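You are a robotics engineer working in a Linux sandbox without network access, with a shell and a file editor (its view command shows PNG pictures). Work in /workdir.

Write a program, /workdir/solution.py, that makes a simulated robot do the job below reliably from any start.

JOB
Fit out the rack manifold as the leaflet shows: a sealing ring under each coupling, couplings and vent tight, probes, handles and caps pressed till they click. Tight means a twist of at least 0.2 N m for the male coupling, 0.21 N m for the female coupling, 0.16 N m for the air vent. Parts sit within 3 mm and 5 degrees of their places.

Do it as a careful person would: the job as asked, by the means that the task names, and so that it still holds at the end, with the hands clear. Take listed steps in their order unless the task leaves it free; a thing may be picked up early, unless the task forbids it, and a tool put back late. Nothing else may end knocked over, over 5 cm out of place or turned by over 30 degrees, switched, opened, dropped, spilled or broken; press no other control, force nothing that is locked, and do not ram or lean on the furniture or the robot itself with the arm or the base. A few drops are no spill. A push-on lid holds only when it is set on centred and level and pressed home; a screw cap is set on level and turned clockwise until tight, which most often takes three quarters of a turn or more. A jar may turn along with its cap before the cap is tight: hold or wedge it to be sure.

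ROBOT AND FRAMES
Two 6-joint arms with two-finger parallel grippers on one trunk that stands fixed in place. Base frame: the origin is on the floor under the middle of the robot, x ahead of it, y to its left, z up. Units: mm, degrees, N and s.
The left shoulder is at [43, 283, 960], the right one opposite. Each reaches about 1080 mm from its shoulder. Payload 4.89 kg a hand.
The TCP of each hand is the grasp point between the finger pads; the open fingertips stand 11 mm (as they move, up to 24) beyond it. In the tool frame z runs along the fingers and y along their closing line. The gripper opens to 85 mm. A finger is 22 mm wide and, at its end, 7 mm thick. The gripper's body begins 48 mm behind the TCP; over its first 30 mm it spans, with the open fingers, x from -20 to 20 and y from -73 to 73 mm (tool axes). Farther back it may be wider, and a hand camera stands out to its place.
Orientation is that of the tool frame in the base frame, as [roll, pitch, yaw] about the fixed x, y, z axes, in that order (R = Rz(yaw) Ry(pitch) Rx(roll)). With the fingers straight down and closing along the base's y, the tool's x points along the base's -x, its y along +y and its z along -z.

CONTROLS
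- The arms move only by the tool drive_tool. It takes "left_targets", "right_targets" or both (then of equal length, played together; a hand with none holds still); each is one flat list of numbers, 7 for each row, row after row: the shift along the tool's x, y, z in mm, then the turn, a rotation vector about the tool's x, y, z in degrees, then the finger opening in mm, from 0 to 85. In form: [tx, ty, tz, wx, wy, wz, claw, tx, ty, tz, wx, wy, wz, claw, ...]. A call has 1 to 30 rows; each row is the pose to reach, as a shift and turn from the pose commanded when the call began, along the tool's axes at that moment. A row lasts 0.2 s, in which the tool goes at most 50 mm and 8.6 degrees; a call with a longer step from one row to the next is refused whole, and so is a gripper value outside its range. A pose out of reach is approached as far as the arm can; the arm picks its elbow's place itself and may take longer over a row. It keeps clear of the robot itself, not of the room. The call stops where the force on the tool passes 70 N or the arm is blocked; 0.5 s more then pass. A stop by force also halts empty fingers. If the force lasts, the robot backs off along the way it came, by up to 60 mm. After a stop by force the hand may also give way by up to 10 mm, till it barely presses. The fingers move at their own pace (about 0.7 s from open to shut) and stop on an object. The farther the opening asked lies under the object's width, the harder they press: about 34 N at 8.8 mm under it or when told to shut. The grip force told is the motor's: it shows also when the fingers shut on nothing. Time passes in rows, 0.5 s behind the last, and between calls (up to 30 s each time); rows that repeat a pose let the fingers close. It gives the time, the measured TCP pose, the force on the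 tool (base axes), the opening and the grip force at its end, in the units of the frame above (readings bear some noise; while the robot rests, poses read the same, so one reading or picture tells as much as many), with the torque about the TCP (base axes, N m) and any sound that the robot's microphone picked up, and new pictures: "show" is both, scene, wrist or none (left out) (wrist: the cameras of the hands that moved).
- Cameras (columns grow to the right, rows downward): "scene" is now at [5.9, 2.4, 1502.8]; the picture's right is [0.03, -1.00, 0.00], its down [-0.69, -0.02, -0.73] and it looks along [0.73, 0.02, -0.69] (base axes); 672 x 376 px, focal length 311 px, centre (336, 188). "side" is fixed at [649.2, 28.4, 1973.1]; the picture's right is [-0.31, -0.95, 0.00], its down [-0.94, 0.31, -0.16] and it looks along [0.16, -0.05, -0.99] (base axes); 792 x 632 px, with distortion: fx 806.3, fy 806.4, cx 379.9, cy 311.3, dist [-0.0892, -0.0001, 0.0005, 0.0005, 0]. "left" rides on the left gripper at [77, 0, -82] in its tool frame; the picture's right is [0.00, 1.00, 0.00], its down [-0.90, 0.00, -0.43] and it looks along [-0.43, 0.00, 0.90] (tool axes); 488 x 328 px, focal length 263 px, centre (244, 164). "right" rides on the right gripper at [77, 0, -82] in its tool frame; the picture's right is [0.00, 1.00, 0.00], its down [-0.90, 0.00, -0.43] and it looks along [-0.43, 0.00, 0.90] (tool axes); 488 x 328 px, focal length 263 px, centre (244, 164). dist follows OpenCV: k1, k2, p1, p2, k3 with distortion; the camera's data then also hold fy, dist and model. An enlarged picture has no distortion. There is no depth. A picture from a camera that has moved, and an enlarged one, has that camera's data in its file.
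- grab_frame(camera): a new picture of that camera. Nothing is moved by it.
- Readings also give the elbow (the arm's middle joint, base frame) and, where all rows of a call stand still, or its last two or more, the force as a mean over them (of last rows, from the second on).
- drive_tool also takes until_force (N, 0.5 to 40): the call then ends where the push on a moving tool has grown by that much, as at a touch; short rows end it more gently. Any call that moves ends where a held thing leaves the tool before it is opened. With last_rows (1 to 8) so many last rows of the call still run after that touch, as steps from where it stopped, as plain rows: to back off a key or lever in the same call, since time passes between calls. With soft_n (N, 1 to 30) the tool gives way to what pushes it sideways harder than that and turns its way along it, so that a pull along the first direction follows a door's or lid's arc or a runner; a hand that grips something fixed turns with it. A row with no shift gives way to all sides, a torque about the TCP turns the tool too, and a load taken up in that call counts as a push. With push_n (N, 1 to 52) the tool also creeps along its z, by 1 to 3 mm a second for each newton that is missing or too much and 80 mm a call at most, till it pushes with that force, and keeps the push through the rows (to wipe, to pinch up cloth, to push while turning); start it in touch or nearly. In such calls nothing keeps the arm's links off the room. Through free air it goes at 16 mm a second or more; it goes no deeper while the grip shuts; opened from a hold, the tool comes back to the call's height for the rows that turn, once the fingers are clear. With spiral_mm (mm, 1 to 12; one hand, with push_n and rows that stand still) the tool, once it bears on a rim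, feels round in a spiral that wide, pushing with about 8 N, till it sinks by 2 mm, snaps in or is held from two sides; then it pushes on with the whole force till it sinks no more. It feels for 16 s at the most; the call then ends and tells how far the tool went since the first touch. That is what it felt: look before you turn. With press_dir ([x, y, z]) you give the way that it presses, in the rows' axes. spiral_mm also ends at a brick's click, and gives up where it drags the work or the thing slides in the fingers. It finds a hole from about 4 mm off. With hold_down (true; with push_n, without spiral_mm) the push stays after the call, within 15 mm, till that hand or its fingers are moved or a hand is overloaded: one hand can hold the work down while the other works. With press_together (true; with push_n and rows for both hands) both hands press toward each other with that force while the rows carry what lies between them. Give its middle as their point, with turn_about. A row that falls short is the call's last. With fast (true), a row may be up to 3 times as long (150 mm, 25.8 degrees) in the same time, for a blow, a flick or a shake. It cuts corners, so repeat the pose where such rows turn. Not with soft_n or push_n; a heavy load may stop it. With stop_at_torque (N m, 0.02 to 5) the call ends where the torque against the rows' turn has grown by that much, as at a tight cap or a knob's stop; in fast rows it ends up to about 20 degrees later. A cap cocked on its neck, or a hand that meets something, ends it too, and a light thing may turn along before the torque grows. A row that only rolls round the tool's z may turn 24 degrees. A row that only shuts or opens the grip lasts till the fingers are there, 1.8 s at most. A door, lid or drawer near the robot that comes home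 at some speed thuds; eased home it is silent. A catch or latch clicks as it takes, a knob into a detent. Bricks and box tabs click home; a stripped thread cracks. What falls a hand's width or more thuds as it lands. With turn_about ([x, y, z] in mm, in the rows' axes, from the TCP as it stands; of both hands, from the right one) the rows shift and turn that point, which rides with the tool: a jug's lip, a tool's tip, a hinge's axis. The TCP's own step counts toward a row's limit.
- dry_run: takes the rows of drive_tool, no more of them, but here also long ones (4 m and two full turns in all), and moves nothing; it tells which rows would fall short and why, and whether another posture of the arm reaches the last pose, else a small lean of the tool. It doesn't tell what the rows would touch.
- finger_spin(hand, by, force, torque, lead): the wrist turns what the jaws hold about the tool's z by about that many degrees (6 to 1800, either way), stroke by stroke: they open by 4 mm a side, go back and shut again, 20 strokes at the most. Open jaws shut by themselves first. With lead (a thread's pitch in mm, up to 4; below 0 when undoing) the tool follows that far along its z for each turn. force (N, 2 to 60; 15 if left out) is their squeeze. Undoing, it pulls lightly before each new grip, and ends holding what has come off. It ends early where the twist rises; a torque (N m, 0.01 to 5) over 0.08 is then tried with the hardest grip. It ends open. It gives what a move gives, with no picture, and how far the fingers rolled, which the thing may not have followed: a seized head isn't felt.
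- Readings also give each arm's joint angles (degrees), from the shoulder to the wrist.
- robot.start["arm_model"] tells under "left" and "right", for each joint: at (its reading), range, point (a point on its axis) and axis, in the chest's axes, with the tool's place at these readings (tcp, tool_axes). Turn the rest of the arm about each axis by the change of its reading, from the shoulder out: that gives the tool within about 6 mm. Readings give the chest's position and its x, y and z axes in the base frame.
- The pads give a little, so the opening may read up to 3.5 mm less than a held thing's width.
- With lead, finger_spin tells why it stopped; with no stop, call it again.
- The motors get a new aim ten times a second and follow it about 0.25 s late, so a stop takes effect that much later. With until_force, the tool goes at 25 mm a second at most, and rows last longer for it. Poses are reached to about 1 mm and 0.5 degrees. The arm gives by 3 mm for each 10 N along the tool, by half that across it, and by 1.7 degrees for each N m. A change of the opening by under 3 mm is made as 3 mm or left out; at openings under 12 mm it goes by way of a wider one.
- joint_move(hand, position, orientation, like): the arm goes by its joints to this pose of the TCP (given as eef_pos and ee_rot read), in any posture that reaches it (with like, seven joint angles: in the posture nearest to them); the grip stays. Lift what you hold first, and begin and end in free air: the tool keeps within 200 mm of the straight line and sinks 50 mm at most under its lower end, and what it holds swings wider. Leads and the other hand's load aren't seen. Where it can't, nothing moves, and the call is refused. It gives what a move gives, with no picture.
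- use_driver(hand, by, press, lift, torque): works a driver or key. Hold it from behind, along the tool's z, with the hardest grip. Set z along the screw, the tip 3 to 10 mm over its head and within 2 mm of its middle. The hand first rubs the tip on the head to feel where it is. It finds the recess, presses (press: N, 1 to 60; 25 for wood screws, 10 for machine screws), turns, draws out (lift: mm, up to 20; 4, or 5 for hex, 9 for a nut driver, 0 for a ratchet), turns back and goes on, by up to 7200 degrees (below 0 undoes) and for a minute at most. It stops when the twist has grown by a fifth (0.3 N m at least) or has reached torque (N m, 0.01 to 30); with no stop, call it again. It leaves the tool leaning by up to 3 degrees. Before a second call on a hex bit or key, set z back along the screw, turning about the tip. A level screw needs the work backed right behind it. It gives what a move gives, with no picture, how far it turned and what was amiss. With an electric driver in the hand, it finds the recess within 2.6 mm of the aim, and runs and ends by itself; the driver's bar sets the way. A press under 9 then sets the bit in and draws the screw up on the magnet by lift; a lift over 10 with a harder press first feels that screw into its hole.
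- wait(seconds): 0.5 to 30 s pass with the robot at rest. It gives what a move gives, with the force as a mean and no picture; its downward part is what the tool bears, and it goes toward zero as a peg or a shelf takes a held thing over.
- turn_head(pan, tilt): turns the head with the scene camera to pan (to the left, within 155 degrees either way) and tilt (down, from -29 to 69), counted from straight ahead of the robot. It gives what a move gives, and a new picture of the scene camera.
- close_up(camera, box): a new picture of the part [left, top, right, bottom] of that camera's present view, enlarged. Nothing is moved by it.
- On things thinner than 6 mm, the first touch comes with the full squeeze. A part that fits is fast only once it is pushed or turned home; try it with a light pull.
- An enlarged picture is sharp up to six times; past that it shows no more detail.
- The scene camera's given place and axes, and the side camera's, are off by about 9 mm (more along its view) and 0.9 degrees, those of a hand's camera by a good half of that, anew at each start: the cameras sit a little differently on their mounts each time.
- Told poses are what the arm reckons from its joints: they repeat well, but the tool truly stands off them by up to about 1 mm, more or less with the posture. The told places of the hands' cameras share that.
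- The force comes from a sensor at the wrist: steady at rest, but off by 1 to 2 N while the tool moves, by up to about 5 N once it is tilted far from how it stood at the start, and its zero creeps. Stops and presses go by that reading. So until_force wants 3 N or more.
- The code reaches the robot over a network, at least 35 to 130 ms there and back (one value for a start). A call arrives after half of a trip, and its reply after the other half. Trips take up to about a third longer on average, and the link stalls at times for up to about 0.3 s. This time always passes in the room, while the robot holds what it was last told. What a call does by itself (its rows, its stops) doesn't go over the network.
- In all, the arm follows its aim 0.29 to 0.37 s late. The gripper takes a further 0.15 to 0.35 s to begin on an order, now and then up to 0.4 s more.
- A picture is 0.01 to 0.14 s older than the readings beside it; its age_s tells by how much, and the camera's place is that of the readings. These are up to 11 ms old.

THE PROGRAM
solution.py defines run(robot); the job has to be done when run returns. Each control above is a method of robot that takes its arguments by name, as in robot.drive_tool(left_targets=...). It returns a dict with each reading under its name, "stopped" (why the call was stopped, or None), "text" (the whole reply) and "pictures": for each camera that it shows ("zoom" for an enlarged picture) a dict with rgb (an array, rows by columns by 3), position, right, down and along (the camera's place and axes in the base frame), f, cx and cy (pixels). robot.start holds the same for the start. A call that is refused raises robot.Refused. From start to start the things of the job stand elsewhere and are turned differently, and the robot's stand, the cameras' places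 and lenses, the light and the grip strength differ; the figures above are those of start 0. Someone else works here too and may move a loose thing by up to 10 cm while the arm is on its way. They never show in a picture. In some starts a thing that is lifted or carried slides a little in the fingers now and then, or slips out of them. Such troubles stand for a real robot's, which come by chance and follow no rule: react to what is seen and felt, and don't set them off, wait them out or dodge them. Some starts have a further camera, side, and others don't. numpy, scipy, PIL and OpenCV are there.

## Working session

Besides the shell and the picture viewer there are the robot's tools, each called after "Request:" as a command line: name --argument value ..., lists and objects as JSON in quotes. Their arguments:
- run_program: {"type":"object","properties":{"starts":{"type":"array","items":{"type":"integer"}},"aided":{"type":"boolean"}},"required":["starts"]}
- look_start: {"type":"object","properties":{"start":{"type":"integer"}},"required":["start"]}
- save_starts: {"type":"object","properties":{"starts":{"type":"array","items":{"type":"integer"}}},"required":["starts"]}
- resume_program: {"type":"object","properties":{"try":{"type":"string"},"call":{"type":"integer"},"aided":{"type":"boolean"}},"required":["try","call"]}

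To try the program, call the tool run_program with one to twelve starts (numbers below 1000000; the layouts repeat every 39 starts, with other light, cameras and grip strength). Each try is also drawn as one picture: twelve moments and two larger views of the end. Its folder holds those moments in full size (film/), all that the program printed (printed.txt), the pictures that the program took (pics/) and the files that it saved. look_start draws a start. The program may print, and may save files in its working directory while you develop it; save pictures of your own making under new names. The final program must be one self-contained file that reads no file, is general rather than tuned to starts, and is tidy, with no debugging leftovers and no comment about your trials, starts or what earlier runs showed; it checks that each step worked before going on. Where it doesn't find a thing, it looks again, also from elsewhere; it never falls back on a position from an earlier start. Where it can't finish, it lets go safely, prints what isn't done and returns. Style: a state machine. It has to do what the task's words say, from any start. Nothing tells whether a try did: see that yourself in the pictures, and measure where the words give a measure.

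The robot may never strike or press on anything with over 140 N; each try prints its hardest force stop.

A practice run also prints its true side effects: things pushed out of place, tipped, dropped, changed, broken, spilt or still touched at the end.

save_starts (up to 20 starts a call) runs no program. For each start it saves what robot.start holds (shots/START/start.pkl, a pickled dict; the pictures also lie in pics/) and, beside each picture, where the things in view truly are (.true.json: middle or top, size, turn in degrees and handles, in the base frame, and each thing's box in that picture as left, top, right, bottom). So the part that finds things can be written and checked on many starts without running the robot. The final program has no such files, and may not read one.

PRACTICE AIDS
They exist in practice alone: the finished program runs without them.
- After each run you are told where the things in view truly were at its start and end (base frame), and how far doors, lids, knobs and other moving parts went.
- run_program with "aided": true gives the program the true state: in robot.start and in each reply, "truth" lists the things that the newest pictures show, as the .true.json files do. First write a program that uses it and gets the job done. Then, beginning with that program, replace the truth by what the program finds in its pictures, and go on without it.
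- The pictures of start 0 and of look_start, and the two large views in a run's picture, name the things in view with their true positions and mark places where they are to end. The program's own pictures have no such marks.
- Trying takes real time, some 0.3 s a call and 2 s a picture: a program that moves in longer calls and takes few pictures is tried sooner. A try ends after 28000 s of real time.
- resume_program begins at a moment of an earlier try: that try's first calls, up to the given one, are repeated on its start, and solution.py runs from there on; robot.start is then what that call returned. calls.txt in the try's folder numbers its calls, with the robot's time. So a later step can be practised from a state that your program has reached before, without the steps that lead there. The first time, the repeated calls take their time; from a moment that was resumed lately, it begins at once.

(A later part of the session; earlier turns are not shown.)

```bash
cd /workdir && cat src/n_machine.py
```

```text
# ---------------------------------------------------------------------------
# The state machine
# ---------------------------------------------------------------------------

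State = enum.Enum("State", "SPOT_MANIFOLD CALIBRATE SURVEY TAKE_STOCK FEEL_TABLE "
                           "CHOOSE_JOB SHIFT_MANIFOLD LOCATE SEARCH PLAN MOVE_PART FIT "
                           "CHECK_RING FEEL_PLACE FEEL_SEAT SCREW PRESS CHECK_HOME "
                           "RECOVER FINISH END")


class Assembly:
    """Each state has a method of its name, which does the state's work and returns the next state."""

    JOB_SETBACKS, JOB_MOVES, JOB_TRIES, ALL_SETBACKS = 12, 24, 3, 40

    def __init__(self, robot):
        self.link, self.world, self.jobs = Link(robot), World(), make_jobs()
        self.arms = [Arm(self.link, name, self.world) for name in ("left", "right")]
        self.head = Camera(self.link, "scene")
        self.arm, self.job, self.part, self.pick = self.arms[0], None, None, None
        self.findings, self.surveyed, self.levelled, self.trapped = {}, False, False, None
        self.views, self.visited, self.failed_drags = [], [], collections.deque(maxlen=3)
        self.setbacks = self.failed_recoveries = 0

    def run(self):
        """Whatever goes wrong leads on through RECOVER or FINISH, so that the hands never stay on the work."""
        state = State.SPOT_MANIFOLD
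        while state is not State.END:
            if DEBUG: trace(self, state)
            try:
                state = getattr(self, state.name.lower())()
            except Setback as setback:
                state = self.set_back(state, setback)
            except Exception as error:
                if DEBUG: log('CRASH', __import__('traceback').format_exc())
                state = self.set_back(state, Upset(f"{state.name} ended with {error!r}"))

    def set_back(self, state, setback):
        print(f"Setback: {setback}.")
        if DEBUG: log('SETBACK', state.name, self.job, '|', setback)
        self.setbacks += 1
        self.failed_recoveries = self.failed_recoveries + 1 if state is State.RECOVER else 0
        if self.job:
            self.job.setbacks += 1
        if isinstance(setback, Upset) or (self.job and self.job.setbacks % 3 == 0):
            self.surveyed = False
        return State.RECOVER if self.setbacks < self.ALL_SETBACKS and self.failed_recoveries < 5 else State.FINISH

    def use(self, arm):
        """Makes this the working arm, with the other one out of its way."""
        for other in self.arms:
            if other is not arm:
                self.arm = other
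                other.park()
        self.arm = arm
        return arm

    def nearest_arms(self, point):
        """The arms, the one that is better placed for this point first."""
        return sorted(self.arms, key=lambda arm: arm.span(point) - 40 * (arm is self.arm))

    def fitters(self, job):
        place = self.world.place(job.port)
        return [arm for arm in self.nearest_arms(place) if spare_reach(arm, place) > 8]

    def use_fitter(self, job):
        return self.use(self.arm if self.arm in self.fitters(job) else self.fitters(job)[0])

    def candidates(self, job):
        return [part for part in self.world.loose() if (part.kind, part.colour) == (job.kind, job.colour)]

    def missing(self, job):
        return [part for part in self.candidates(job) if part.pose is None]

    def spots(self):
        """Free spots from which the present job's part can go on to its place."""
        fitters = self.fitters(self.job) if self.job else []
        return free_spots([self.arm] + (fitters[:1] if self.arm not in fitters else []), self.part)

    def wide_views(self):
        """Views of the table, first from the head turned several ways, then from above by each hand."""
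        middle = np.r_[self.world.AREA.mean(0), self.world.level + BAR_TOP]
        yield self.head.close_up(middle, 460)
        for pan, aside in ((20, 300), (-20, -300), (0, 0)):
            self.link.call("turn_head", pan=pan, tilt=45)
            self.head.whole = self.head.picture()
            yield self.head.close_up(middle + aside * EY, 460)
        for arm in self.arms:
            yield self.use(arm).look(middle + 80 * arm.sign * EY, 400, 500)

    def spot_manifold(self):
        """Looks until one view shows the manifold plainly; failing that, the best view counts."""
        for arm in self.arms:
            arm.park()
        results = []
        for view in self.wide_views():
            results.append(spot_manifold(self.world, view))
            if DEBUG: log('  scene score %.2f' % results[-1][1])
            if results[-1][1] > 0.6:
                break
        T, score = max(results, key=lambda result: result[1])
        if score < 0.3:
            raise Setback("the manifold is not in sight")
        self.world.move_manifold(T)
        return State.CALIBRATE if len(self.findings) < 2 else State.SURVEY

    def calibrate(self):
        for arm in self.arms:
            if arm not in self.findings:
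                self.findings[arm] = calibrate(self.use(arm))
        reconcile(self.world, self.findings)
        return State.SURVEY

    def survey(self):
        world = self.world
        if world.fixtures:
            find_manifold(self.use(self.nearest_arms(world.manifold.middle)[0]))
        arms = sorted(self.arms, key=lambda arm: arm is not self.arm)
        self.views, self.visited = [view for arm in arms for view in overview(self.use(arm))], []
        find_fixtures(world, self.views)
        if DEBUG: log('  fixtures', [(f.name, f.pose[:2, 3].round(), round(bearing(f.pose[:3, 0]))) for f in world.fixtures])
        self.surveyed = True
        if self.job:
            self.job.maybe_taken = True
        return State.TAKE_STOCK

    def take_stock(self):
        """Inspects the places where the last wide views show something of a missing part's colour."""
        spots = [spot for spot in leads(self.world, self.views) if all(norm(spot - old) > 25 for old in self.visited)]
        if not spots or len(self.visited) > 30:
            if DEBUG: stock(self)
            return State.CHOOSE_JOB if self.levelled else State.FEEL_TABLE
        spot = min(spots[:8], key=lambda p: (self.nearest_arms(p)[0] is not self.arm, norm(p - self.arm.aim[:3, 3])))
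        self.visited.append(spot)
        inspect(self.use(self.nearest_arms(spot)[0]), spot)
        return State.TAKE_STOCK

    def feel_table(self):
        self.levelled = True
        for arm in sorted(self.arms, key=lambda arm: arm is not self.arm):
            for spot, _ in free_spots([arm], None)[:1]:
                touch_table(self.use(arm), spot)
        return State.CHOOSE_JOB

    def open_jobs(self):
        return [job for job in self.jobs if not job.done and job.setbacks < self.JOB_SETBACKS]

    def choose_job(self):
        self.job = job = next((job for job in self.open_jobs() if job.needs is None or job.needs.done), None)
        if job is None:
            return State.FINISH
        if job.part is None and job.maybe_taken and job.kind not in RINGS and self.missing(job) and self.fitters(job):
            return State.FEEL_PLACE
        lost = [part for part in self.world.loose() if part.pose is None and part.last_seen is not None]
        if lost and job.moves < self.JOB_MOVES / 2:
            self.part, job.moves = lost[0], job.moves + 0.5
            return State.SEARCH
        if not all(self.fitters(other) for other in self.open_jobs()) and (job.setbacks < 3 or not self.fitters(job)):
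            self.trapped = None
            return State.SHIFT_MANIFOLD
        if job.part is None:
            return State.LOCATE
        self.use_fitter(job)
        return State.CHECK_RING if job.kind in RINGS else State.FEEL_SEAT

    def shift_manifold(self):
        """Drags the manifold within the arms' reach and off a trapped part, after clearing the way."""
        world = self.world
        self.count_move()
        drag = plan_drag(self.arms, [job.port for job in self.open_jobs()], self.trapped, self.failed_drags)
        if DEBUG: log('  drag', drag.shift, 'tilt %.0f' % angle_between(drag.tilt[:3, 2], EZ), drag.arm.name, apply(inverse(world.manifold.pose), drag.grip[:3, 3]), [p.name for p in drag.in_the_way])
        world.reserved = [Thing("manifold", world.manifold.shape, shifted(world.manifold.pose, drag.shift))]
        if state := self.clear_away(drag.in_the_way):
            return state
        self.use(drag.arm)
        self.failed_drags.append(apply(inverse(world.manifold.pose), drag.grip[:3, 3]))
        world.reserved, self.job.moves = [], self.job.moves - 0.5
        drag_manifold(drag)
        self.failed_drags.clear()
        if self.trapped:
            self.trapped.failed_closings.clear()
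        return State.CHOOSE_JOB

    def count_move(self):
        self.job.moves += 1
        if self.job.moves > self.JOB_MOVES:
            self.job.setbacks = self.JOB_SETBACKS
            raise Setback(f"the {self.job} does not come any nearer to being fitted")

    def locate(self):
        """Chooses a part for the job and measures how it lies now."""
        job, place = self.job, self.world.place(self.job.port)
        self.part = part = min(self.candidates(job),
                               key=lambda p: math.inf if p.pose is None else norm(p.middle - place))
        if part.pose is None:
            return State.SEARCH
        self.count_move()
        inspect(self.use(self.nearest_arms(part.middle)[0]), part.middle)
        if DEBUG: log('  located', part.name, part.pose is not None and (part.middle, part.pose[:3, 2], round(float(part.quality), 2)))
        return State.CHOOSE_JOB if part.pose is None else State.PLAN

    def search(self):
        """Looks for a missing part: round where it was last, then all over the table, then from other sides."""
        job, place = self.job, self.part.last_seen
        job.searches += 1
        self.views, self.visited = [], []
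        if place is not None:
            self.part.last_seen, place = None, np.r_[place[:2], self.world.level]
            job.searches -= 1
            arm = self.use(self.nearest_arms(place)[0])
            for _ in range(2):
                self.views.append(arm.look(place, 340, 400, [view.eye for view in self.views]))
        elif job.searches % 2:
            return State.SURVEY
        elif job.searches < 5:
            for spot in hiding_places(self.world):
                arm, eyes = self.use(self.nearest_arms(spot)[0]), [spot + 300 * EZ] * (job.searches > 2)
                self.views.append(arm.look(spot, 300, 400, eyes))
        else:
            job.setbacks = self.JOB_SETBACKS
            raise Setback(f"the {self.part.name} is nowhere to be seen")
        return State.TAKE_STOCK

    def plan(self):
        """Fits the part if it lies right for that; else stands it up, lays it in the open, or makes room round it."""
        world, job, part = self.world, self.job, self.part
        off = inverse(world.manifold.pose @ job.seat) @ part.pose
        aside, height = (RING_PLAY, 4.0) if job.kind in RINGS else (3.0, job.depth - 1.2)
        if norm(off[:2, 3]) < aside and abs(off[2, 3]) < height and off[2, 2] > 0.995 and job.tries < self.JOB_TRIES:
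            job.part, part.seat = part, job.seat @ off
            return State.CHOOSE_JOB
        skin = apply(part.pose, part.shape.skin(6.0))
        is_hemmed_in = world.gaps(skin, [world.manifold], 40.0).min() < 30 and skin[:, 2].min() < world.level + 25
        hides_place = norm(off[:2, 3]) < 20 and job.kind not in RINGS
        if not is_hemmed_in or len(part.failed_closings) < 2:
            for arm in self.nearest_arms(part.middle):
                self.pick = plan_fitting(arm, job, part) if arm in self.fitters(job) and not hides_place else None
                if self.pick:
                    self.use(arm)
                    return State.FIT
            if self.choose_move():
                return State.MOVE_PART
        gaps = {other: world.gaps(skin, [other], 60.0).min() for other in world.loose()
                if other is not part and other.pose is not None}
        if state := self.clear_away(sorted((other for other in gaps if gaps[other] < 45), key=gaps.get)):
            return state
        if not is_hemmed_in or part.pose is None:
            raise Setback(f"there is no way to get at the {part.name}")
        self.trapped = part
        return State.SHIFT_MANIFOLD

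    def choose_move(self):
        """Tells whether it finds an arm and a pick that move the present part to a free spot, upright if possible."""
        working, part = self.arm, self.part
        for as_found, self.arm in itertools.product((False, True), self.nearest_arms(part.middle)):
            spots = self.spots()
            standing = None if as_found or part.kind is PROBE else plan_move(self.arm, part, Rest.STANDING, spots)
            awkward = not standing or standing.cost > 10 + 3 * part.times_laid
            lying = plan_move(self.arm, part, Rest.AS_FOUND if as_found else Rest.LYING, spots) if awkward else None
            if DEBUG: log('  moves', self.arm.name, as_found, standing and round(standing.cost, 1), lying and round(lying.cost, 1))
            self.pick = standing if standing and (not lying or standing.cost < lying.cost + 6) else lying
            if self.pick:
                self.use(self.arm)
                return True
        self.arm = working
        return False

    def clear_away(self, parts):
        """The state that takes the first movable one of these parts to a free spot, or None."""
        for self.part in (part for part in parts if part.pose is not None):
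            inspect(self.use(self.nearest_arms(self.part.middle)[0]), self.part.middle)
            if self.part.pose is None:
                return State.CHOOSE_JOB
            if self.choose_move():
                return State.MOVE_PART
        return None

    def move_part(self):
        take(self.arm, self.part, self.pick)
        set_down(self.arm, self.part, self.pick, self.spots())
        return State.CHOOSE_JOB

    def fit(self):
        """Checks the place and what lies in it, then takes the part there."""
        world, arm, job, part = self.world, self.arm, self.job, self.part
        view = locate_place(arm, job)
        if job.torque and job.needs and find_ring(world, job.needs, view)[1] > RING_PLAY + 1:
            job.needs.done = False
            raise Setback(f"the ring for the {job} is not in its seat")
        if job.kind in RINGS and self.missing(job) and norm(part.middle - world.place(job.port)) > 20:
            if find_ring(world, job, view)[0] is not None:
                job.part = self.missing(job)[0]
                return State.CHECK_RING
        take(arm, part, self.pick)
        job.maybe_taken, self.link.has_clicked = True, False
        insert(arm, job, part)
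        job.part, job.tries = part, 0
        part.seat, held = inverse(self.world.manifold.pose) @ arm.pose @ arm.load.pose, arm.load.pose
        if job.torque and norm(held[:2, 3]) < 1.5 and angle_between(held[:3, 2], -EZ) < 2.5:
            part.pose, arm.load = arm.pose @ held, None
            return State.SCREW
        let_go(arm, part, 2.5 if job.kind in RINGS else 5.0)
        return State.CHECK_RING if job.kind in RINGS else State.FEEL_SEAT

    def give_up_seat(self):
        """From now on the job's part counts as lying loose somewhere near its place."""
        job = self.job
        job.part.lose(self.world.place(job.port))
        job.part, job.maybe_taken = None, False
        raise Setback(f"the {job} does not sit in its place")

    def take_back(self, T):
        """From now on the job's part counts as loose in this pose, to be put in anew."""
        self.count_move()
        self.part, self.job.part = self.job.part, None
        self.part.pose, self.part.seat, self.part.quality = T, None, 0.5

    def accept(self):
        job = self.job
        job.part.seat, job.done, self.link.has_clicked = job.seat, True, False
        self.world.move_manifold(self.world.manifold.pose)
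        print(f"Fitted: the {job}.")
        return State.CHOOSE_JOB

    def check_ring(self):
        """A ring that lies on the lip of its port is taken again."""
        job = self.job
        job.tries += 1
        T, offset = find_ring(self.world, job, locate_place(self.arm, job))
        if T is None:
            self.give_up_seat()
        if offset < RING_PLAY:
            return self.accept()
        self.take_back(shifted(T, (job.depth + 0.5) * EZ))
        return State.PLAN

    def feel_place(self):
        """Feels whether a part that has gone missing sits in the job's place after all."""
        job, part = self.job, self.missing(self.job)[0]
        job.part, job.maybe_taken = part, False
        part.seat, part.pose = job.seat, self.world.manifold.pose @ job.seat
        if touch_top(self.use_fitter(job), job) < ABSENT:
            job.part = None
            part.lose(part.last_seen)
        self.arm.rise(30)
        return State.CHOOSE_JOB

    def feel_seat(self):
        """Touches the part in its place. One that stays on the rim or won't fasten after several tries is taken out."""
        arm, job = self.arm, self.job
        proud = touch_top(arm, job)
        if proud > job.depth - 1.2:
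            arm.press(10)
            arm.rise(8, 8.0)
            proud = touch_top(arm, job)
        if proud < ABSENT:
            arm.rise(30)
            self.give_up_seat()
        if proud > job.depth - 1.2 or job.tries >= self.JOB_TRIES:
            arm.rise(30)
            self.take_back(shifted(self.world.manifold.pose @ job.seat, proud * EZ))
            job.tries, job.maybe_taken = 0, True
            return State.MOVE_PART if self.choose_move() else State.CHOOSE_JOB
        if not job.torque:
            return State.PRESS
        arm.rise(15)
        grip_in_place(arm, job, proud)
        return State.SCREW

    def screw(self):
        self.job.tries += 1
        screw_home(self.arm, self.job)
        return State.CHECK_HOME

    def press(self):
        self.job.tries += 1
        press_home(self.arm, self.job)
        self.arm.rise(6, 6.0)
        if not self.link.has_clicked:
            raise Setback(f"the {self.job} has not clicked")
        return State.CHECK_HOME

    def check_home(self):
        """A part that has clicked or got tight must also stand at the right height."""
        proud = touch_top(self.arm, self.job)
        self.arm.rise(30)
        if abs(proud) > 2.3:
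            self.link.has_clicked = False
            raise Setback(f"the {self.job} is not down in its place")
        return self.accept()

    def recover(self):
        """Gets the hand free and empty, then takes up the work where it stands."""
        arm = self.arm
        if arm.load and not still_holds(arm):
            self.part.lose(arm.pose[:3, 3])
            arm.load = None
        if arm.load and self.failed_recoveries > 1:
            abandon(arm, self.part)
        if arm.room([arm.aim], arm.opening, self.world.known(), arm.load) < 15 or norm(arm.force) > 10:
            arm.feel(arm.over(50), 12, 5.0)
        if arm.load:
            set_down(arm, self.part, self.pick, self.spots())
        return State.CHOOSE_JOB if self.surveyed else State.SPOT_MANIFOLD

    def finish(self):
        """Lets go of whatever is held, takes both hands clear and reports."""
        for arm in sorted(self.arms, key=lambda arm: arm is not self.arm):
            try:
                if arm.load:
                    abandon(arm, self.part)
                arm.park()
            except Exception as error:
                print(f"The {arm.name} arm stays where it is: {error}.")
        left = [str(job) for job in self.jobs if not job.done]
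        print("Not done: " + "; ".join(left) + "." if left else "The manifold is fitted out.")
        return State.END


def run(robot):
    Assembly(robot).run()
```

```bash
cd /workdir && cat src/k_grips.py src/l_handling.py
```

```text
# ---------------------------------------------------------------------------
# Planning how to take a part and where to set it down
# ---------------------------------------------------------------------------

Rest = enum.Enum("Rest", "STANDING LYING AS_FOUND")


@dataclass
class Pick:
    """The hand comes in and leaves along the way out.

    The grip is the tool's pose in the part's frame; up is the direction in that frame that ends up pointing up.
    """
    hold: Hold
    grip: np.ndarray
    up: np.ndarray
    opening: float
    way_out: np.ndarray
    cost: float


def spins(step):
    return np.array([flat_pose(0, 0, 0, a) for a in range(0, 360, step)])


@functools.lru_cache(None)
def grips_by(hold, shape):
    """For each direction of the fingers, the grips that meet this hold and nothing wider, with their costs."""
    patch = np.array(list(itertools.product(*(np.arange(-h, h + 0.01, 1.0) for h in hold.half))))
    skin = carried(spins(15)[:4] if hold.is_round else [np.eye(4)], shape.skin(2.0)).reshape(-1, 3) - hold.middle
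    wider = skin[abs(skin @ hold.across) > hold.width / 2 + 0.5]
    u, depth = (a.reshape(-1, 1) for a in np.meshgrid(np.arange(-14, 14.1, 2), np.arange(-6, 22.1, 1.5)))
    groups = []
    for angle in range(0, 360, 10):
        for side in (1,) if hold.is_round else (1, -1):
            R = frame(turn(hold.across, angle) @ np.roll(hold.across, 1), side * hold.across)
            p, w = patch @ R, wider @ R
            on_pad = np.minimum(11 - abs(p[:, 0] - u), np.minimum(depth - p[:, 2], 37 - depth + p[:, 2]))
            touching = (on_pad / 4).clip(0, 1)
            if hold.is_round:
                contact = touching.sum(1) * max(9 / len(patch), 1)
            else:
                contact = 17 * (touching.sum(1) / min(len(patch), 120)).clip(0, 1) ** 2
            blocked = ((abs(w[:, 0] - u) < 12.2) & (depth - w[:, 2] > -1.2)).any(1)
            blocked |= depth[:, 0] - (skin @ R)[:, 2].min() > 48
            good = (contact >= 5.5) & ~blocked
            centre = (touching @ patch)[good] / touching.sum(1)[good, None] + hold.middle
            costs = hold.cost + 5 * np.maximum(1 - contact[good] / 17, 0) + norm(centre - shape.middle) / 16
            offsets = np.c_[u, 0 * u, depth - finger_tip(hold.width)][good]
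            if good.any():
                groups.append((shifted(pose(hold.middle, R), offsets @ R.T), costs))
    return groups


def any_grips(part, hold):
    """The grips by this hold that come from above, with their costs."""
    up = part.pose[2, :3]
    rolls = flat_pose(0, 0, 0, bearing(up)) @ spins(12) if hold.is_round else np.eye(4)[None]
    grips, costs = [np.zeros((0, 4, 4))], [np.zeros(0)]
    for group, cost in grips_by(hold, part.shape):
        for roll in rolls:
            _, slope, down = up @ (roll @ group[0])[:3, :3]
            if abs(slope) < 0.45 and down < -0.45:
                grips.append(roll @ group)
                costs.append(cost + (math.degrees(math.acos(-max(down, -1))) / 42) ** 2 + 6 * slope ** 2)
    return np.concatenate(grips), np.concatenate(costs)


def top_grips(part, tips):
    """The grips straight along the part's axis, with the fingertips at this height on it."""
    hold = part.kind.holds[0]
    return spins(10 if hold.is_round else 180) @ fingers_down((0, 0, tips + finger_tip(hold.width)))


def upright_grips(part):
    """The top grips on a part that stands, with their costs. They may be a little high, and off centre on a ring."""
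    is_ring = part.kind in RINGS
    stands = part.pose[2, 2] > (0.5 if is_ring else 0.9999)
    ways = list(itertools.product((0, 1.45), (0, -3, 3, -6, 6) if is_ring else (0,)))
    grips = [top_grips(part, part.kind.tips + higher) @ pose((aside, 0, 0)) for higher, aside in ways]
    costs = [2 * higher + abs(aside) if stands else np.inf for higher, aside in ways]
    return np.concatenate(grips), np.repeat(costs, len(grips[0]))


def way_out(arm, part, T, opening):
    """A direction in which hand and part can leave this pose, or None."""
    world, others = arm.world, arm.world.known(part)
    inward = unit((arm.base - T[:3, 3]) * (1, 1, 0))
    steps = np.array([0, 3, 7, 12, 18, 26, 36, 48, 60.0])[:, None]
    if arm.room(T[None], opening, others, spacing=9.0, fingers=False).min() < 3:
        return None
    for way in [EZ, -T[:3, 2], unit(EZ + 0.5 * inward)] + [unit(EZ + heading(a)) for a in range(0, 360, 60)]:
        poses = shifted(T, steps * way)
        load = world.clearance(carried(shifted(part.pose, steps * way), part.shape.skin(4.0)), others, 4.0).min(1)
        if (arm.model.reaches(poses, 5).all() and load.min() > min(load[0], 1.0) - 0.4
                and world.clearance(carried(poses, finger_shape(round(opening)).skin(3.0)),
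                                    world.known(), 4.0).min() > 0.2
                and arm.room(poses[::2], opening, others, spacing=12.0, fingers=False).min() > 2.5):
            return way
    return None


def best_pick(arm, part, hold, grips, ups, costs, onward, bound=np.inf):
    """The cheapest of these grips that touches nothing else and from which onward(hold, grip, up) finds a way on."""
    world, others = arm.world, arm.world.known(part)
    poses = part.pose @ grips
    lowest = carried(poses, finger_shape(round(hold.width)).corners)[..., 2].min(-1) - world.level
    usable = arm.model.reaches(poses, 10) & (lowest > 0.25) & np.isfinite(costs)
    grips, ups, poses = grips[usable], ups[usable], poses[usable]
    costs = costs[usable] + 1.5 * np.maximum(2.2 - lowest[usable], 0) + arm.effort(poses) / 8
    costs += sum(4 * (poses[:, :3, 1] @ closing) ** 4 for closing in part.failed_closings)
    best, checks, failures = None, 0, collections.Counter()
    order = np.argsort(costs)
    for batch in np.split(order, range(400, len(order), 400)):
        if not len(batch) or costs[batch[0]] >= bound or checks > 60:
            break
        options, closed = [], None
        for gap, penalty in ((0, 0), (2.2, 1.6), (3.5, 0.7), (6, 0)):
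            tips = finger_shape(round(min(hold.width + 2 * gap, 85))).skin(4.5)
            clear = world.gaps(carried(poses[batch], tips), others, 4.0).min(-1)
            closed = clear if closed is None else closed
            clear = np.minimum(clear, closed + 1)
            batch, clear, closed = batch[clear > 0.4], clear[clear > 0.4], closed[clear > 0.4]
            if not len(batch):
                break
            options += [(costs[k] + penalty + 0.3 * (4 - c) ** 2, k, gap) for k, c in zip(batch, clear) if gap]
        for cost, k, gap in sorted(options):
            direction = tuple(np.round(grips[k, :3, 1:3], 2).ravel())
            if cost >= bound or checks > 60:
                break
            if failures[direction] < 3:
                opening = min(hold.width + 2 * gap, 85)
                further = onward(hold, grips[k], ups[k])
                way = way_out(arm, part, poses[k], opening) if further is not None else None
                checks += further is not None
                failures[direction] += 1 if way is None else 3
                if way is not None and cost + further < bound:
                    best = Pick(hold, grips[k], ups[k], opening, way, cost + further)
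                    bound = best.cost
    return best


def free_spots(arms, part):
    """Places on the bare table where these arms have room to work, the best first, with their costs."""
    world = arms[0].world
    spots = np.array([(x, y, world.level) for x in np.arange(420, 1000, 20.0) for y in np.arange(-500, 501, 20.0)])
    spots = spots[world.on_table(spots, 70)]
    room = world.gaps(spots + 8 * EZ, world.known(part) + world.reserved, 150.0)
    spans = np.array([arm.span(spots) for arm in arms])
    costs = ((150 - room) / 55) ** 2 + (((spans - 600) / 130) ** 2).max(0) + norm(spots - world.manifold.middle) / 400
    costs[(room < 45) | (spans.max(0) > 870)] = np.inf
    chosen = []
    for k in np.argsort(costs):
        if np.isfinite(costs[k]) and len(chosen) < 5 and all(norm(spots[k] - spot) > 70 for spot, _ in chosen):
            chosen.append((spots[k], costs[k]))
    return chosen


def resting_ups(part, grips, rest):
    """For each grip, the direction in the part that points up when it is set down to this rest.

    A handle that cannot be turned right onto its flat side is tipped so far that it falls there.
    """
    back = -grips[:, :3, 2]
    if rest is Rest.AS_FOUND:
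        return np.broadcast_to(part.pose[2, :3], back.shape)
    if rest is Rest.STANDING or part.kind in RINGS:
        return np.broadcast_to(EZ, back.shape)
    if part.kind is not HANDLE:
        return unit(back * (1, 1, 0) + 1e-6 * grips[:, :3, 0])
    flat, along = np.where(back[:, 1:2] < 0, -EY, EY), abs(back[:, 1:2])
    return np.where(along > 0.6, flat, 0.6 * back + 0.8 * unit(flat - along * back + 1e-9))


def resting_room(part, hold, grips, ups):
    """How far the fingers stay over the table while the part is set down; minus infinity where that cannot be done."""
    in_tool = np.einsum("ni,nij->nj", ups, grips[:, :3, :3])
    heights = (grips[:, :3, 3] * ups).sum(1) - (ups @ part.shape.corners.T).min(1)
    shapes = finger_shape(round(hold.width)), link_shape(round(min(hold.width + 14, 85))), hand_shape()
    fingers, links, body = ((in_tool @ shape.corners.T).min(1) + heights for shape in shapes)
    able = (in_tool[:, 2] < -0.25) & (abs(in_tool[:, 1]) < 0.3) & (links > 4) & (body > 6)
    return np.where(able, fingers + 2.8 * (part.kind in RINGS), -np.inf)


def best_place(arm, part, hold, grip, up, spots, start):
    """The tool's pose, and its cost, that sets the part down on a free spot with this direction of it up."""
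    if not spots or resting_room(part, hold, grip[None], up[None])[0] < -3.5:
        return None
    world, others = arm.world, arm.world.known(part)
    rest = frame(up, np.roll(up, 1) + (0.1, 0.2, 0.3)).T
    height = -((part.shape.corners - part.shape.middle) @ up).min() + 2.8 * (part.kind in RINGS)
    held = spins(15) @ pose((0, 0, height), rest) @ pose(-part.shape.middle) @ grip
    poses = np.concatenate([shifted(held, spot) for spot, _ in spots])
    costs = np.repeat([cost - spots[0][1] for _, cost in spots], len(held)) + arm.effort(poses, start) / 3
    costs += (np.maximum(abs(arm.model.solve(poses)[0][:, 4] - 90) - 35, 0) / 20) ** 2
    if abs(up[2]) < 0.5:
        axes = (poses @ inverse(grip))[:, :3, 2]
        costs += (100 - world.gaps(poses[:, :3, 3] + 100 * axes, others, 100.0)) / 30
        costs += part.times_laid * (1 - axes @ heading(140 * part.times_laid))
    usable = np.flatnonzero(arm.model.reaches(poses, 25) & arm.model.reaches(shifted(poses, 70 * EZ), 15))
    for k in usable[np.argsort(costs[usable])][:40]:
        if arm.room(poses[k][None], min(hold.width + 14, 85), others, spacing=16.0, table=False).min() > 12:
            return poses[k], costs[k]
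    return None


def plan_move(arm, part, rest, spots):
    """A pick from which the part can be set down to this rest on one of the spots."""
    best = None

    def onward(hold, grip, up):
        place = best_place(arm, part, hold, grip, up, spots, part.pose @ grip)
        return None if place is None else place[1] / 3

    for hold in part.kind.holds:
        along_axis = part.kind in RINGS and rest is not Rest.AS_FOUND
        grips, costs = upright_grips(part) if along_axis else any_grips(part, hold)
        ups = resting_ups(part, grips, rest)
        room = resting_room(part, hold, grips, ups)
        slope, down = np.einsum("ni,nij->jn", ups, grips[:, :3, 1:3])
        usable = (room > 0.8) & (abs(slope) < 0.1) if rest is Rest.STANDING else room > -1.5
        costs = costs + (np.degrees(np.arccos(-down.clip(-1, 1))) / 50) ** 2 + 0.5 * np.clip(1.8 - room, 0, 4)
        bound = best.cost if best else np.inf
        best = best_pick(arm, part, hold, grips, ups, np.where(usable, costs, np.inf), onward, bound) or best
    return best


def best_fit(arm, part, hold, grip, seats, start):
    """Among the part's seated poses, the tool pose that is free, and its cost."""
    others, opening = arm.world.known(part), min(hold.width + 10, 85)
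    poses = seats @ grip
    costs = arm.effort(poses, start) / 3 + (np.maximum(abs(arm.model.solve(poses)[0][:, 4] - 90) - 35, 0) / 20) ** 2
    usable = np.flatnonzero(arm.model.reaches(poses, 4) & arm.model.reaches(shifted(poses, 35 * EZ), 3))
    best = None
    for k in usable[np.argsort(costs[usable])]:
        if best and costs[k] > best[1]:
            break
        room = arm.room(shifted(poses[k], np.outer((0, 15, 35), EZ)), opening, others, spacing=7.0, fingers=False).min()
        tips = arm.world.gaps(apply(poses[k], finger_shape(round(opening)).skin(3.0)), others, 6.0).min()
        cost = costs[k] + max(12 - room, 0) / 3
        if room > 4 and tips > 0.8 and (best is None or cost < best[1]):
            best = poses[k], cost
    return best


def seats_of(world, job, hold, grip):
    """The poses in which the part may end in its place; a ring is let go with the fingertips just over the lip."""
    seat = world.manifold.pose @ job.seat
    if job.kind in RINGS:
        seat = shifted(seat, (job.mouth - job.home + max(0.7 + finger_tip(hold.width) - grip[2, 3], 0.3)) * EZ)
    return seat @ spins(10 if hold.is_round else 180)


def plan_fitting(arm, job, part):
    """A pick from which the part can go straight into its place: slanted for a probe, else along its axis."""
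    hold = part.kind.holds[0]

    def onward(hold, grip, _):
        fit = best_fit(arm, part, hold, grip, seats_of(arm.world, job, hold, grip), part.pose @ grip)
        return None if fit is None else fit[1] / 3

    if part.kind is PROBE and abs(part.pose[2, 2]) < 0.002:
        grips, costs = any_grips(part, hold)
        lean = np.degrees(np.arccos(-grips[:, 2, 2].clip(-1, 1)))
        lowest = carried(grips, finger_shape(round(hold.width)).corners)[..., 2].min(-1)
        costs = np.where((lean < 65) & (lowest > hold.middle[2] - hold.half[2] + 1), costs + (lean / 50) ** 2, np.inf)
    else:
        grips, costs = upright_grips(part)
    ups = resting_ups(part, grips, Rest.LYING if part.kind is PROBE else Rest.STANDING)
    return best_pick(arm, part, hold, grips, ups, costs, onward)


# ---------------------------------------------------------------------------
# Taking parts and setting them down
# ---------------------------------------------------------------------------

def look_before_taking(arm, part):
    """Makes sure that the part is still there; an upright one is measured once more."""
    view = arm.camera.close_up(part.middle, 2 * part.shape.radius + 35)
    sights = arm.world.sights([view], part.middle, part)
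    if not sights or judge(part.shape, part.pose, sights)[1] < 0.3:
        return
    upright = part.pose[2, 2] > 0.9999
    T = refine(part.shape, part.pose, sights, FLAT) if upright else arm.world.settle(part, part.pose, sights)[0]
    quality, seen = judge(part.shape, T, sights)
    moved = norm(view.project(apply(T, part.shape.middle)) - view.project(part.middle)) / view.scale(part.middle)
    if DEBUG: log('  pre-grasp', part.name, 'q %.2f seen %.2f moved %.1f' % (quality, seen, moved), 'turn %.1f' % angle_between(T[:3, 2], part.pose[:3, 2]))
    if quality < 0.25 or moved > 3 or angle_between(T[:3, 2], part.pose[:3, 2]) > 10:
        raise Setback(f"the {part.name} is not where it was")
    if upright and seen > 0.7:
        part.pose = T


def still_holds(arm):
    return arm.load is not None and abs(arm.opening - arm.grip_width) < 4 and arm.reading("finger_force") > 6


def fit_load(part, before, tool, view):
    """The pose of a held part in one picture; it keeps the known pose unless another fits clearly better."""
    sights = [(view, hidden_from(view, apply(before, part.shape.middle), []))]
    closing = tool[:3, 1]
    axes = frame(before[:3, 2], closing) if abs(before[:3, 2] @ closing) < 0.5 else tool[:3, :3]
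    shape = probe("steel") if part.kind is PROBE else part.shape
    coaxial = abs(before[:3, 2] @ tool[:3, 2]) > 0.995
    slack = (2, 0.5, 3, 1.5, 5, 15)
    near = refine(shape, before, sights, (0.4, 0.3, 3, 0.05, 0.05, 15) if coaxial else slack, (2, 1.5, 1), axes)
    far = refine(shape, before, sights, slack, (5, 4, 3, 2, 1.5, 1), axes)
    qualities = [judge(shape, T, sights)[0] for T in (near, far)]
    T = far if qualities[1] > qualities[0] + 0.12 else near
    ends = [(0, 0, 0), (0, 0, part.shape.high[2])]
    shift = norm(view.project(apply(T, ends)) - view.project(apply(before, ends))).max() / view.scale(T[:3, 3])
    if DEBUG: log('  in hand', part.name, 'q %.2f near %.2f far %.2f' % (judge(shape, before, sights)[0], *qualities), 'shift %.1f' % shift, (apply(T, part.shape.middle) - apply(before, part.shape.middle)) @ tool[:3, :3], 'axis', (T[:3, 2] - before[:3, 2]) @ tool[:3, :3] * 57.3); keep('hand', view, part, before, T, tool)
    return T if max(qualities) > 0.3 and shift > (2.6 if part.kind in RINGS else 1.7) else before


def measure_load(arm, part):
    """Looks at the held part and brings its pose in the hand up to date; tells whether it had slid."""
    if not still_holds(arm):
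        raise Setback(f"the {part.name} has slipped")
    view = arm.camera.close_up(apply(arm.pose @ arm.load.pose, part.shape.middle), 2 * part.shape.radius + 20)
    tool, before = view.gripper[0].pose, view.gripper.pop().pose
    T = fit_load(part, before, tool, view)
    arm.load.pose = inverse(tool) @ T
    return T is not before


def feel_support(arm, T):
    """Touches the surface under the open fingers; returns how much higher it lies than was thought."""
    world = arm.world
    corners = finger_shape(round(arm.opening)).skin(3.0)
    tips = apply(T, corners[corners[:, 2] > corners[:, 2].max() - 0.1])
    drops = np.arange(-1, 14, 0.1)
    under = world.clearance(tips - drops[:, None, None] * EZ, world.known()).min(1) <= 0
    drop = drops[under.argmax()]
    if under.any() and arm.feel(shifted(T, -(drop + 3) * EZ), 4, 1.2):
        error = arm.pose[2, 3] - T[2, 3] + drop
        if DEBUG: log('  support', 'drop %.1f error %.1f' % (drop, error))
        return error if abs(error) < 3 else 0.0
    return 0.0


def take(arm, part, pick):
    arm.travel(shifted(part.pose @ pick.grip, 60 * pick.way_out), pick.opening)
    look_before_taking(arm, part)
    T = part.pose @ pick.grip
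    above, is_thin = shifted(T, 60 * pick.way_out), part.kind in RINGS
    part.failed_closings.append(T[:3, 1])
    arm.glide(shifted(T, 40 * pick.way_out))
    if arm.feel(shifted(T, 2 * is_thin * EZ), 7, 5.0):
        if DEBUG: log('  met', arm.pose[:3, 3] - T[:3, 3], arm.force)
        arm.glide(above)
        raise Setback(f"the fingers met something on their way to the {part.name}")
    if is_thin:
        part.pose = shifted(part.pose, feel_support(arm, T) * EZ)
        T = shifted(part.pose @ pick.grip, -max(pick.grip[2, 3] - finger_tip(pick.hold.width) + 0.4, 0) * EZ)
    arm.settle(T)
    width = arm.set_claw(pick.hold.width - (2 if is_thin else 9))
    if is_thin and arm.reading("finger_force") < 6:
        width = arm.set_claw(pick.hold.width - 6)
    if DEBUG: log('  grip', part.name, 'width', width, 'of', pick.hold.width, 'force', arm.reading('finger_force'), 'tilt %.0f' % angle_between(T[:3, 2], -EZ), 'cost %.1f' % pick.cost, 'patch on pad', apply(inverse(pick.grip), pick.hold.middle) - (0, 0, finger_tip(pick.hold.width)), 'miss', (arm.pose - T)[:3, 3])
    held = inverse(arm.pose) @ part.pose
    held[1, 3] -= apply(held, pick.hold.middle)[1]
    if not -3.5 < width - pick.hold.width < 2 or arm.reading("finger_force") < 6:
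        fault = f"the fingers did not close on the {part.name}"
    else:
        arm.load, arm.grip_width = Thing(part.name, part.shape, held), width
        before = part.pose
        part.lose(part.middle)
        if not arm.feel(shifted(T, 10 * pick.way_out), 10, 4.0):
            part.failed_closings.clear()
            arm.glide(above, step=25.0)
            measure_load(arm, part)
            return
        arm.glide(T)
        arm.load, part.pose, fault = None, before, f"the {part.name} is stuck"
    arm.set_claw(pick.opening)
    arm.glide(above)
    raise Setback(fault)


def let_go(arm, part, gap=7.0):
    """Opens the fingers and takes them straight up, clear of the part."""
    part.pose, arm.load = arm.pose @ arm.load.pose, None
    arm.set_claw(min(arm.opening + 2 * gap, 85))
    top = apply(part.pose, part.shape.corners)[:, 2].max()
    arm.rise(8, 8.0)
    arm.rise(max(top + 32 - arm.aim[2, 3], 10))


def set_down(arm, part, pick, spots):
    """Sets the held part down on one of the spots, the way the pick meant it to rest if it can."""
    grip = inverse(arm.load.pose)
    ups = pick.up, resting_ups(part, grip[None], Rest.LYING)[0], unit(-grip[:3, 2])
    place = next(filter(None, (best_place(arm, part, pick.hold, grip, up, spots, arm.aim) for up in ups)), None)
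    if place is None:
        raise Setback(f"there is no place to set the {part.name} down")
    T = place[0]
    arm.travel(shifted(T, 35 * EZ))
    if measure_load(arm, part):
        T = pose(T[:3, 3], (T @ inverse(grip) @ inverse(arm.load.pose))[:3, :3])
        arm.glide(shifted(T, 35 * EZ))
    if arm.feel(shifted(T, 5 * EZ), 7, 5.0) and arm.pose[2, 3] - T[2, 3] > 12:
        arm.rise(30)
        raise Upset(f"something is in the way of the {part.name}")
    touched = arm.feel(shifted(T, -4 * EZ), 3.5, 1.0)
    if DEBUG: log('  set down', part.name, touched, 'dz %.1f' % (arm.pose[2, 3] - T[2, 3]), 'F', arm.force, 'tilt %.0f' % angle_between(T[:3, 2], -EZ), T[:3, 3])
    let_go(arm, part)
    part.times_laid += 1
    if part.kind in RINGS:
        part.pose = next(part.resting(*part.middle[:2], arm.world.level))


def abandon(arm, part):
    """Lowers the held part onto whatever is under it and lets it go there."""
    arm.feel(shifted(arm.aim, (arm.world.level - arm.aim[2, 3]) * EZ), 5, 5.0)
    let_go(arm, part)
    part.lose(part.middle)
```

```bash
cd /workdir && cat src/f_parts.py; cat t31.py; cat mc.sh
```

```text
# ---------------------------------------------------------------------------
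# The parts and their places on the manifold
# ---------------------------------------------------------------------------

@dataclass(frozen=True)
class Port:
    """A place on the manifold: its top in the manifold's frame, and the rims that show there."""
    x: float
    y: float
    z: float
    rims: tuple = ()

    @property
    def top(self):
        return np.array([self.x, self.y, self.z])


MALE_PORTS = {c: Port(MALE_X, y, 66.4, ((13.8, 0), (15.45, 0), (9.6, -1.4))) for c, y in BAR_Y.items()}
FEMALE_PORTS = {c: Port(FEMALE_X, y, 66.4, ((16.0, 0), (17.67, 0), (11.7, -1.4))) for c, y in BAR_Y.items()}
WELLS = {c: Port(WELL_X, y, 74.0, ((4.64, 0), (8.03, 0))) for c, y in BAR_Y.items()}
VALVES = {c: Port(VALVE_X, y, 71.0) for c, y in BAR_Y.items()}
VENT_PORT = Port(VENT_X, BAR_Y["red"], 64.0, ((7.85, 0), (12.05, 0)))
RIMMED_PORTS = [*MALE_PORTS.values(), *FEMALE_PORTS.values(), *WELLS.values(), VENT_PORT]

ON_FOOT, ON_SIDE, ON_FLAT, ON_HEAD = np.eye(3), turn(EY, 90), turn(EX, 90), turn(EX, 180)


@dataclass(frozen=True, eq=False)
class Hold:
    """A patch by which two pads can take a part; on a round section it is a line, good from all sides."""
    width: float
    across: np.ndarray
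    middle: tuple
    half: tuple
    cost: float = 0.0
    is_round: bool = False


def section(diameter, low, high, cost=0.0):
    return Hold(diameter, EY, (0, 0, (low + high) / 2), (0, 0, (high - low) / 2), cost, True)


def end_faces(length, radius):
    return Hold(length, EZ, (0, 0, length / 2), (radius, radius, 0), 3.0)


@dataclass(frozen=True, eq=False)
class Kind:
    """Rests are the ways it may lie, each with the headings that look different.

    It is fitted by its first hold, taken from above with the fingertips at the height tips.
    """
    name: str
    build: object
    rests: tuple
    tips: float
    holds: tuple


ALL_ROUND, HALF_ROUND = range(0, 360, 15), range(0, 180, 15)
COUPLING_RESTS = (ON_SIDE, ALL_ROUND), (ON_FOOT, (0, 20, 40)), (ON_HEAD, (0, 20, 40))
CAP_RESTS = (ON_FOOT, (0,)), (ON_SIDE, HALF_ROUND)
HANDLE_RESTS = (ON_FLAT, ALL_ROUND), (ON_FOOT, HALF_ROUND), (ON_HEAD, HALF_ROUND)

SMALL_RING = Kind("small ring", sealing_ring(24.4, 17), ((ON_FOOT, (0,)),), -1.0, (section(24.4, 0, 2.8),))
LARGE_RING = Kind("large ring", sealing_ring(29, 21.3), ((ON_FOOT, (0,)),), -1.0, (section(29, 0, 2.8),))
MALE = Kind("male coupling", male_coupling, COUPLING_RESTS, 27.0,
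            (section(22, 25, 37), section(12, 37, 56), section(16.4, 1, 11, 2), end_faces(57, 4),
             Hold(24, EX, (0, 0, 18), (0, 6, 6), 8.0)))
FEMALE = Kind("female coupling", female_coupling, COUPLING_RESTS, 28.0,
              (section(28.6, 26, 47), section(24.6, 48, 60, 1), section(20.6, 1, 11, 2), end_faces(61, 8)))
VENT = Kind("air vent", air_vent, COUPLING_RESTS, 30.0, (section(32, 20.5, 53.5), end_faces(63.5, 4)))
PROBE = Kind("probe", probe, ((ON_SIDE, ALL_ROUND), (ON_FOOT, (0,))), 26.0,
             (section(18, 20, 45), section(12, 46, 55, 1), end_faces(55, 3)))
HANDLE = Kind("handle", valve_handle, HANDLE_RESTS, 3.0,
              (Hold(15, EY, (0, 0, 6.2), (11, 0, 6)), Hold(50, EX, (0, 0, 17), (0, 3.7, 4)),
               Hold(20, EZ, (0, 0, 10), (8, 5, 0), 2)))
SMALL_CAP = Kind("small cap", dust_cap(21, 20), CAP_RESTS, 6.0, (section(21, 0.5, 19.5), end_faces(20, 8)))
LARGE_CAP = Kind("large cap", dust_cap(32, 15), CAP_RESTS, 3.0, (section(32, 0.5, 14.5), end_faces(15, 12)))
RINGS, CAPS = (SMALL_RING, LARGE_RING), (SMALL_CAP, LARGE_CAP)
RING_PLAY = 2.0
BORES = {SMALL_CAP: 6.5, LARGE_CAP: 12.5}


class Part(Thing):
    def __init__(self, kind, colour):
        super().__init__(f"{colour} {kind.name}", kind.build(colour))
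        self.kind, self.colour = kind, colour
        self.quality, self.times_laid, self.failed_closings = 0.0, 0, []
        self.seat = self.last_seen = None

    def lose(self, place):
        self.pose, self.seat, self.quality, self.last_seen = None, None, 0.0, place

    def end_for_end(self):
        """The half turn that swaps its ends and leaves its coloured stretch in place."""
        heights = np.concatenate([piece.corners[:, 2] for piece in self.shape.pieces if piece.paint == self.colour])
        return pose((0, 0, heights.min() + heights.max()), ON_HEAD)

    def resting(self, x, y, level):
        """The poses in which it may rest with its middle over this point."""
        for rest, headings in self.kind.rests:
            height = -((self.shape.corners - self.shape.middle) @ rest[2]).min()
            for yaw in headings:
                yield pose((x, y, level + height), turn(EZ, yaw) @ rest) @ pose(-self.shape.middle)


def make_parts():
    parts = [Part(kind, colour) for kind in (MALE, FEMALE, HANDLE, SMALL_CAP, LARGE_CAP) for colour in BAR_Y]
    pairs = (SMALL_RING, "green"), (LARGE_RING, "orange"), (PROBE, "white")
    return parts + [Part(VENT, "brass")] + [Part(kind, colour) for kind, colour in pairs * 2]


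@dataclass(eq=False)
class Job:
    """One part to be fitted. Home and mouth are the heights of its foot when it is fitted and where it enters."""
    kind: Kind
    colour: str
    port: Port
    home: float
    mouth: float
    needs: object = None
    torque: float = 0.0
    pitch: float = 0.0
    part: Part = None
    maybe_taken: bool = False
    done: bool = False
    setbacks: int = 0
    moves: int = 0
    searches: int = 0
    tries: int = 0

    @property
    def seat(self):
        return pose((self.port.x, self.port.y, self.home))

    @property
    def depth(self):
        return self.mouth - self.home

    def __str__(self):
        return f"{self.colour} {self.kind.name} on the {'return' if self.port.y > 0 else 'supply'} bar"


def make_jobs():
    """The steps in the leaflet's order; threads get one and a half times the twist that counts as tight."""
    small = {c: Job(SMALL_RING, "green", MALE_PORTS[c], 65.0, 66.4) for c in BAR_Y}
    large = {c: Job(LARGE_RING, "orange", FEMALE_PORTS[c], 65.0, 66.4) for c in BAR_Y}
    male = {c: Job(MALE, c, MALE_PORTS[c], 56.5, 67.0, small[c], 1.5 * 0.2, 1.4) for c in BAR_Y}
    female = {c: Job(FEMALE, c, FEMALE_PORTS[c], 56.5, 67.0, large[c], 1.5 * 0.21, 1.8) for c in BAR_Y}
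    return [*small.values(), *large.values(), *male.values(), *female.values(),
            Job(VENT, "brass", VENT_PORT, 54.0, 64.0, None, 1.5 * 0.16, 1.4),
            *(Job(PROBE, "white", WELLS[c], 54.2, 74.0) for c in BAR_Y),
            *(Job(HANDLE, c, VALVES[c], 59.2, 71.0) for c in BAR_Y),
            *(Job(SMALL_CAP, c, MALE_PORTS[c], 98.1, 113.5, male[c]) for c in BAR_Y),
            *(Job(LARGE_CAP, c, FEMALE_PORTS[c], 107.0, 117.5, female[c]) for c in BAR_Y)]
"""t31.py RUN CALL KINDNAME N: drop a part at random near the manifold (quasi-static), then see what plan() does"""
from t2 import *
import copy
run,call,name,N=sys.argv[1],int(sys.argv[2]),sys.argv[3],int(sys.argv[4])
from scipy.spatial.transform import Rotation as Ro
rng=np.random.default_rng(1)
def drop(W,part):
    others=W.known(part); skin=part.shape.skin(2.5 if part.shape.radius<25 else 4.0)-part.shape.middle
    def gap(p,R): return W.clearance(skin@R.T+p,others,6.0).min()
    def lower(p,R):
        p=p.copy()
        for _ in range(60):
            g=gap(p,R)
            if 0<=g<0.08: return p
            p[2]-=g-0.04 if g>0 else g-0.3
            if g<-3: return None
        return p if g>=0 else None
    p=apply(W.manifold.pose,np.array([rng.uniform(-150,160),rng.uniform(-75,75),170])); R=Ro.random(random_state=rng).as_matrix()
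    p=lower(p,R)
    if p is None: return None
    fails=0
    for i in range(900):
        s=rng.choice([0.4,1,2.5]); dp=np.r_[rng.normal(0,s*0.7,2),0]; w=rng.normal(0,s*2.2,3)
        R2=Ro.from_rotvec(np.radians(w)).as_matrix()@R; q=lower(p+dp,R2)
        if q is not None and q[2]<p[2]-0.03*norm(dp)-0.004*norm(w): p,R,fails=q,R2,0
        else:
            fails+=1
            if fails>110: break
    return pose(p,R)@pose(-part.shape.middle)
res=collections.Counter()
for i in range(N):
    m=load(run,call); W=m.world; Mi=inverse(W.manifold.pose); m.use=lambda a:a
    job=next(j for j in m.jobs if j.kind.name==name and not j.done); m.job=job
    m.part=part=m.candidates(job)[0]; part.failed_closings=[]; part.times_laid=0
    T=drop(W,part)
    if T is None: continue
    if part.kind in RINGS and T[2,2]<0: T=T@part.end_for_end()
    part.pose=T; T2=W.rested(part)
    if T2 is not None and angle_between(T2[2,:3],T[2,:3])<5: part.pose=T2
    m.clear_away=lambda parts:None
    t0=time.time()
    try: out=m.plan().name
    except Setback as s: out='NOWAY'
    if out=='SHIFT_MANIFOLD':
        try: plan_drag(m.arms,[j.port for j in m.open_jobs()],part,[])
        except Setback: out='NODRAG'
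    res[out]+=1
    if time.time()-t0>20: print(' slow',name,out,round(time.time()-t0),flush=True)
    if out[:2]=='NO' or (out[0]=='S' and part.middle[2]>765): print(name,out,apply(Mi,part.middle).round(0),(Mi@part.pose)[:3,2].round(2),flush=True)
print(name,dict(res),flush=True)
export OMP_NUM_THREADS=1 OPENBLAS_NUM_THREADS=1
( python3 t31.py 035_start78 491 "male coupling" 25; python3 t31.py 035_start78 735 "air vent" 25;  python3 t31.py 035_start78 259 "small ring" 60 ) > /tmp/mc1.txt 2>&1 &
( python3 t31.py 035_start78 1322 "large cap" 30; python3 t31.py 035_start78 637 "female coupling" 25; python3 t31.py 035_start78 331 "large ring" 60 ) > /tmp/mc2.txt 2>&1 &
wait
```

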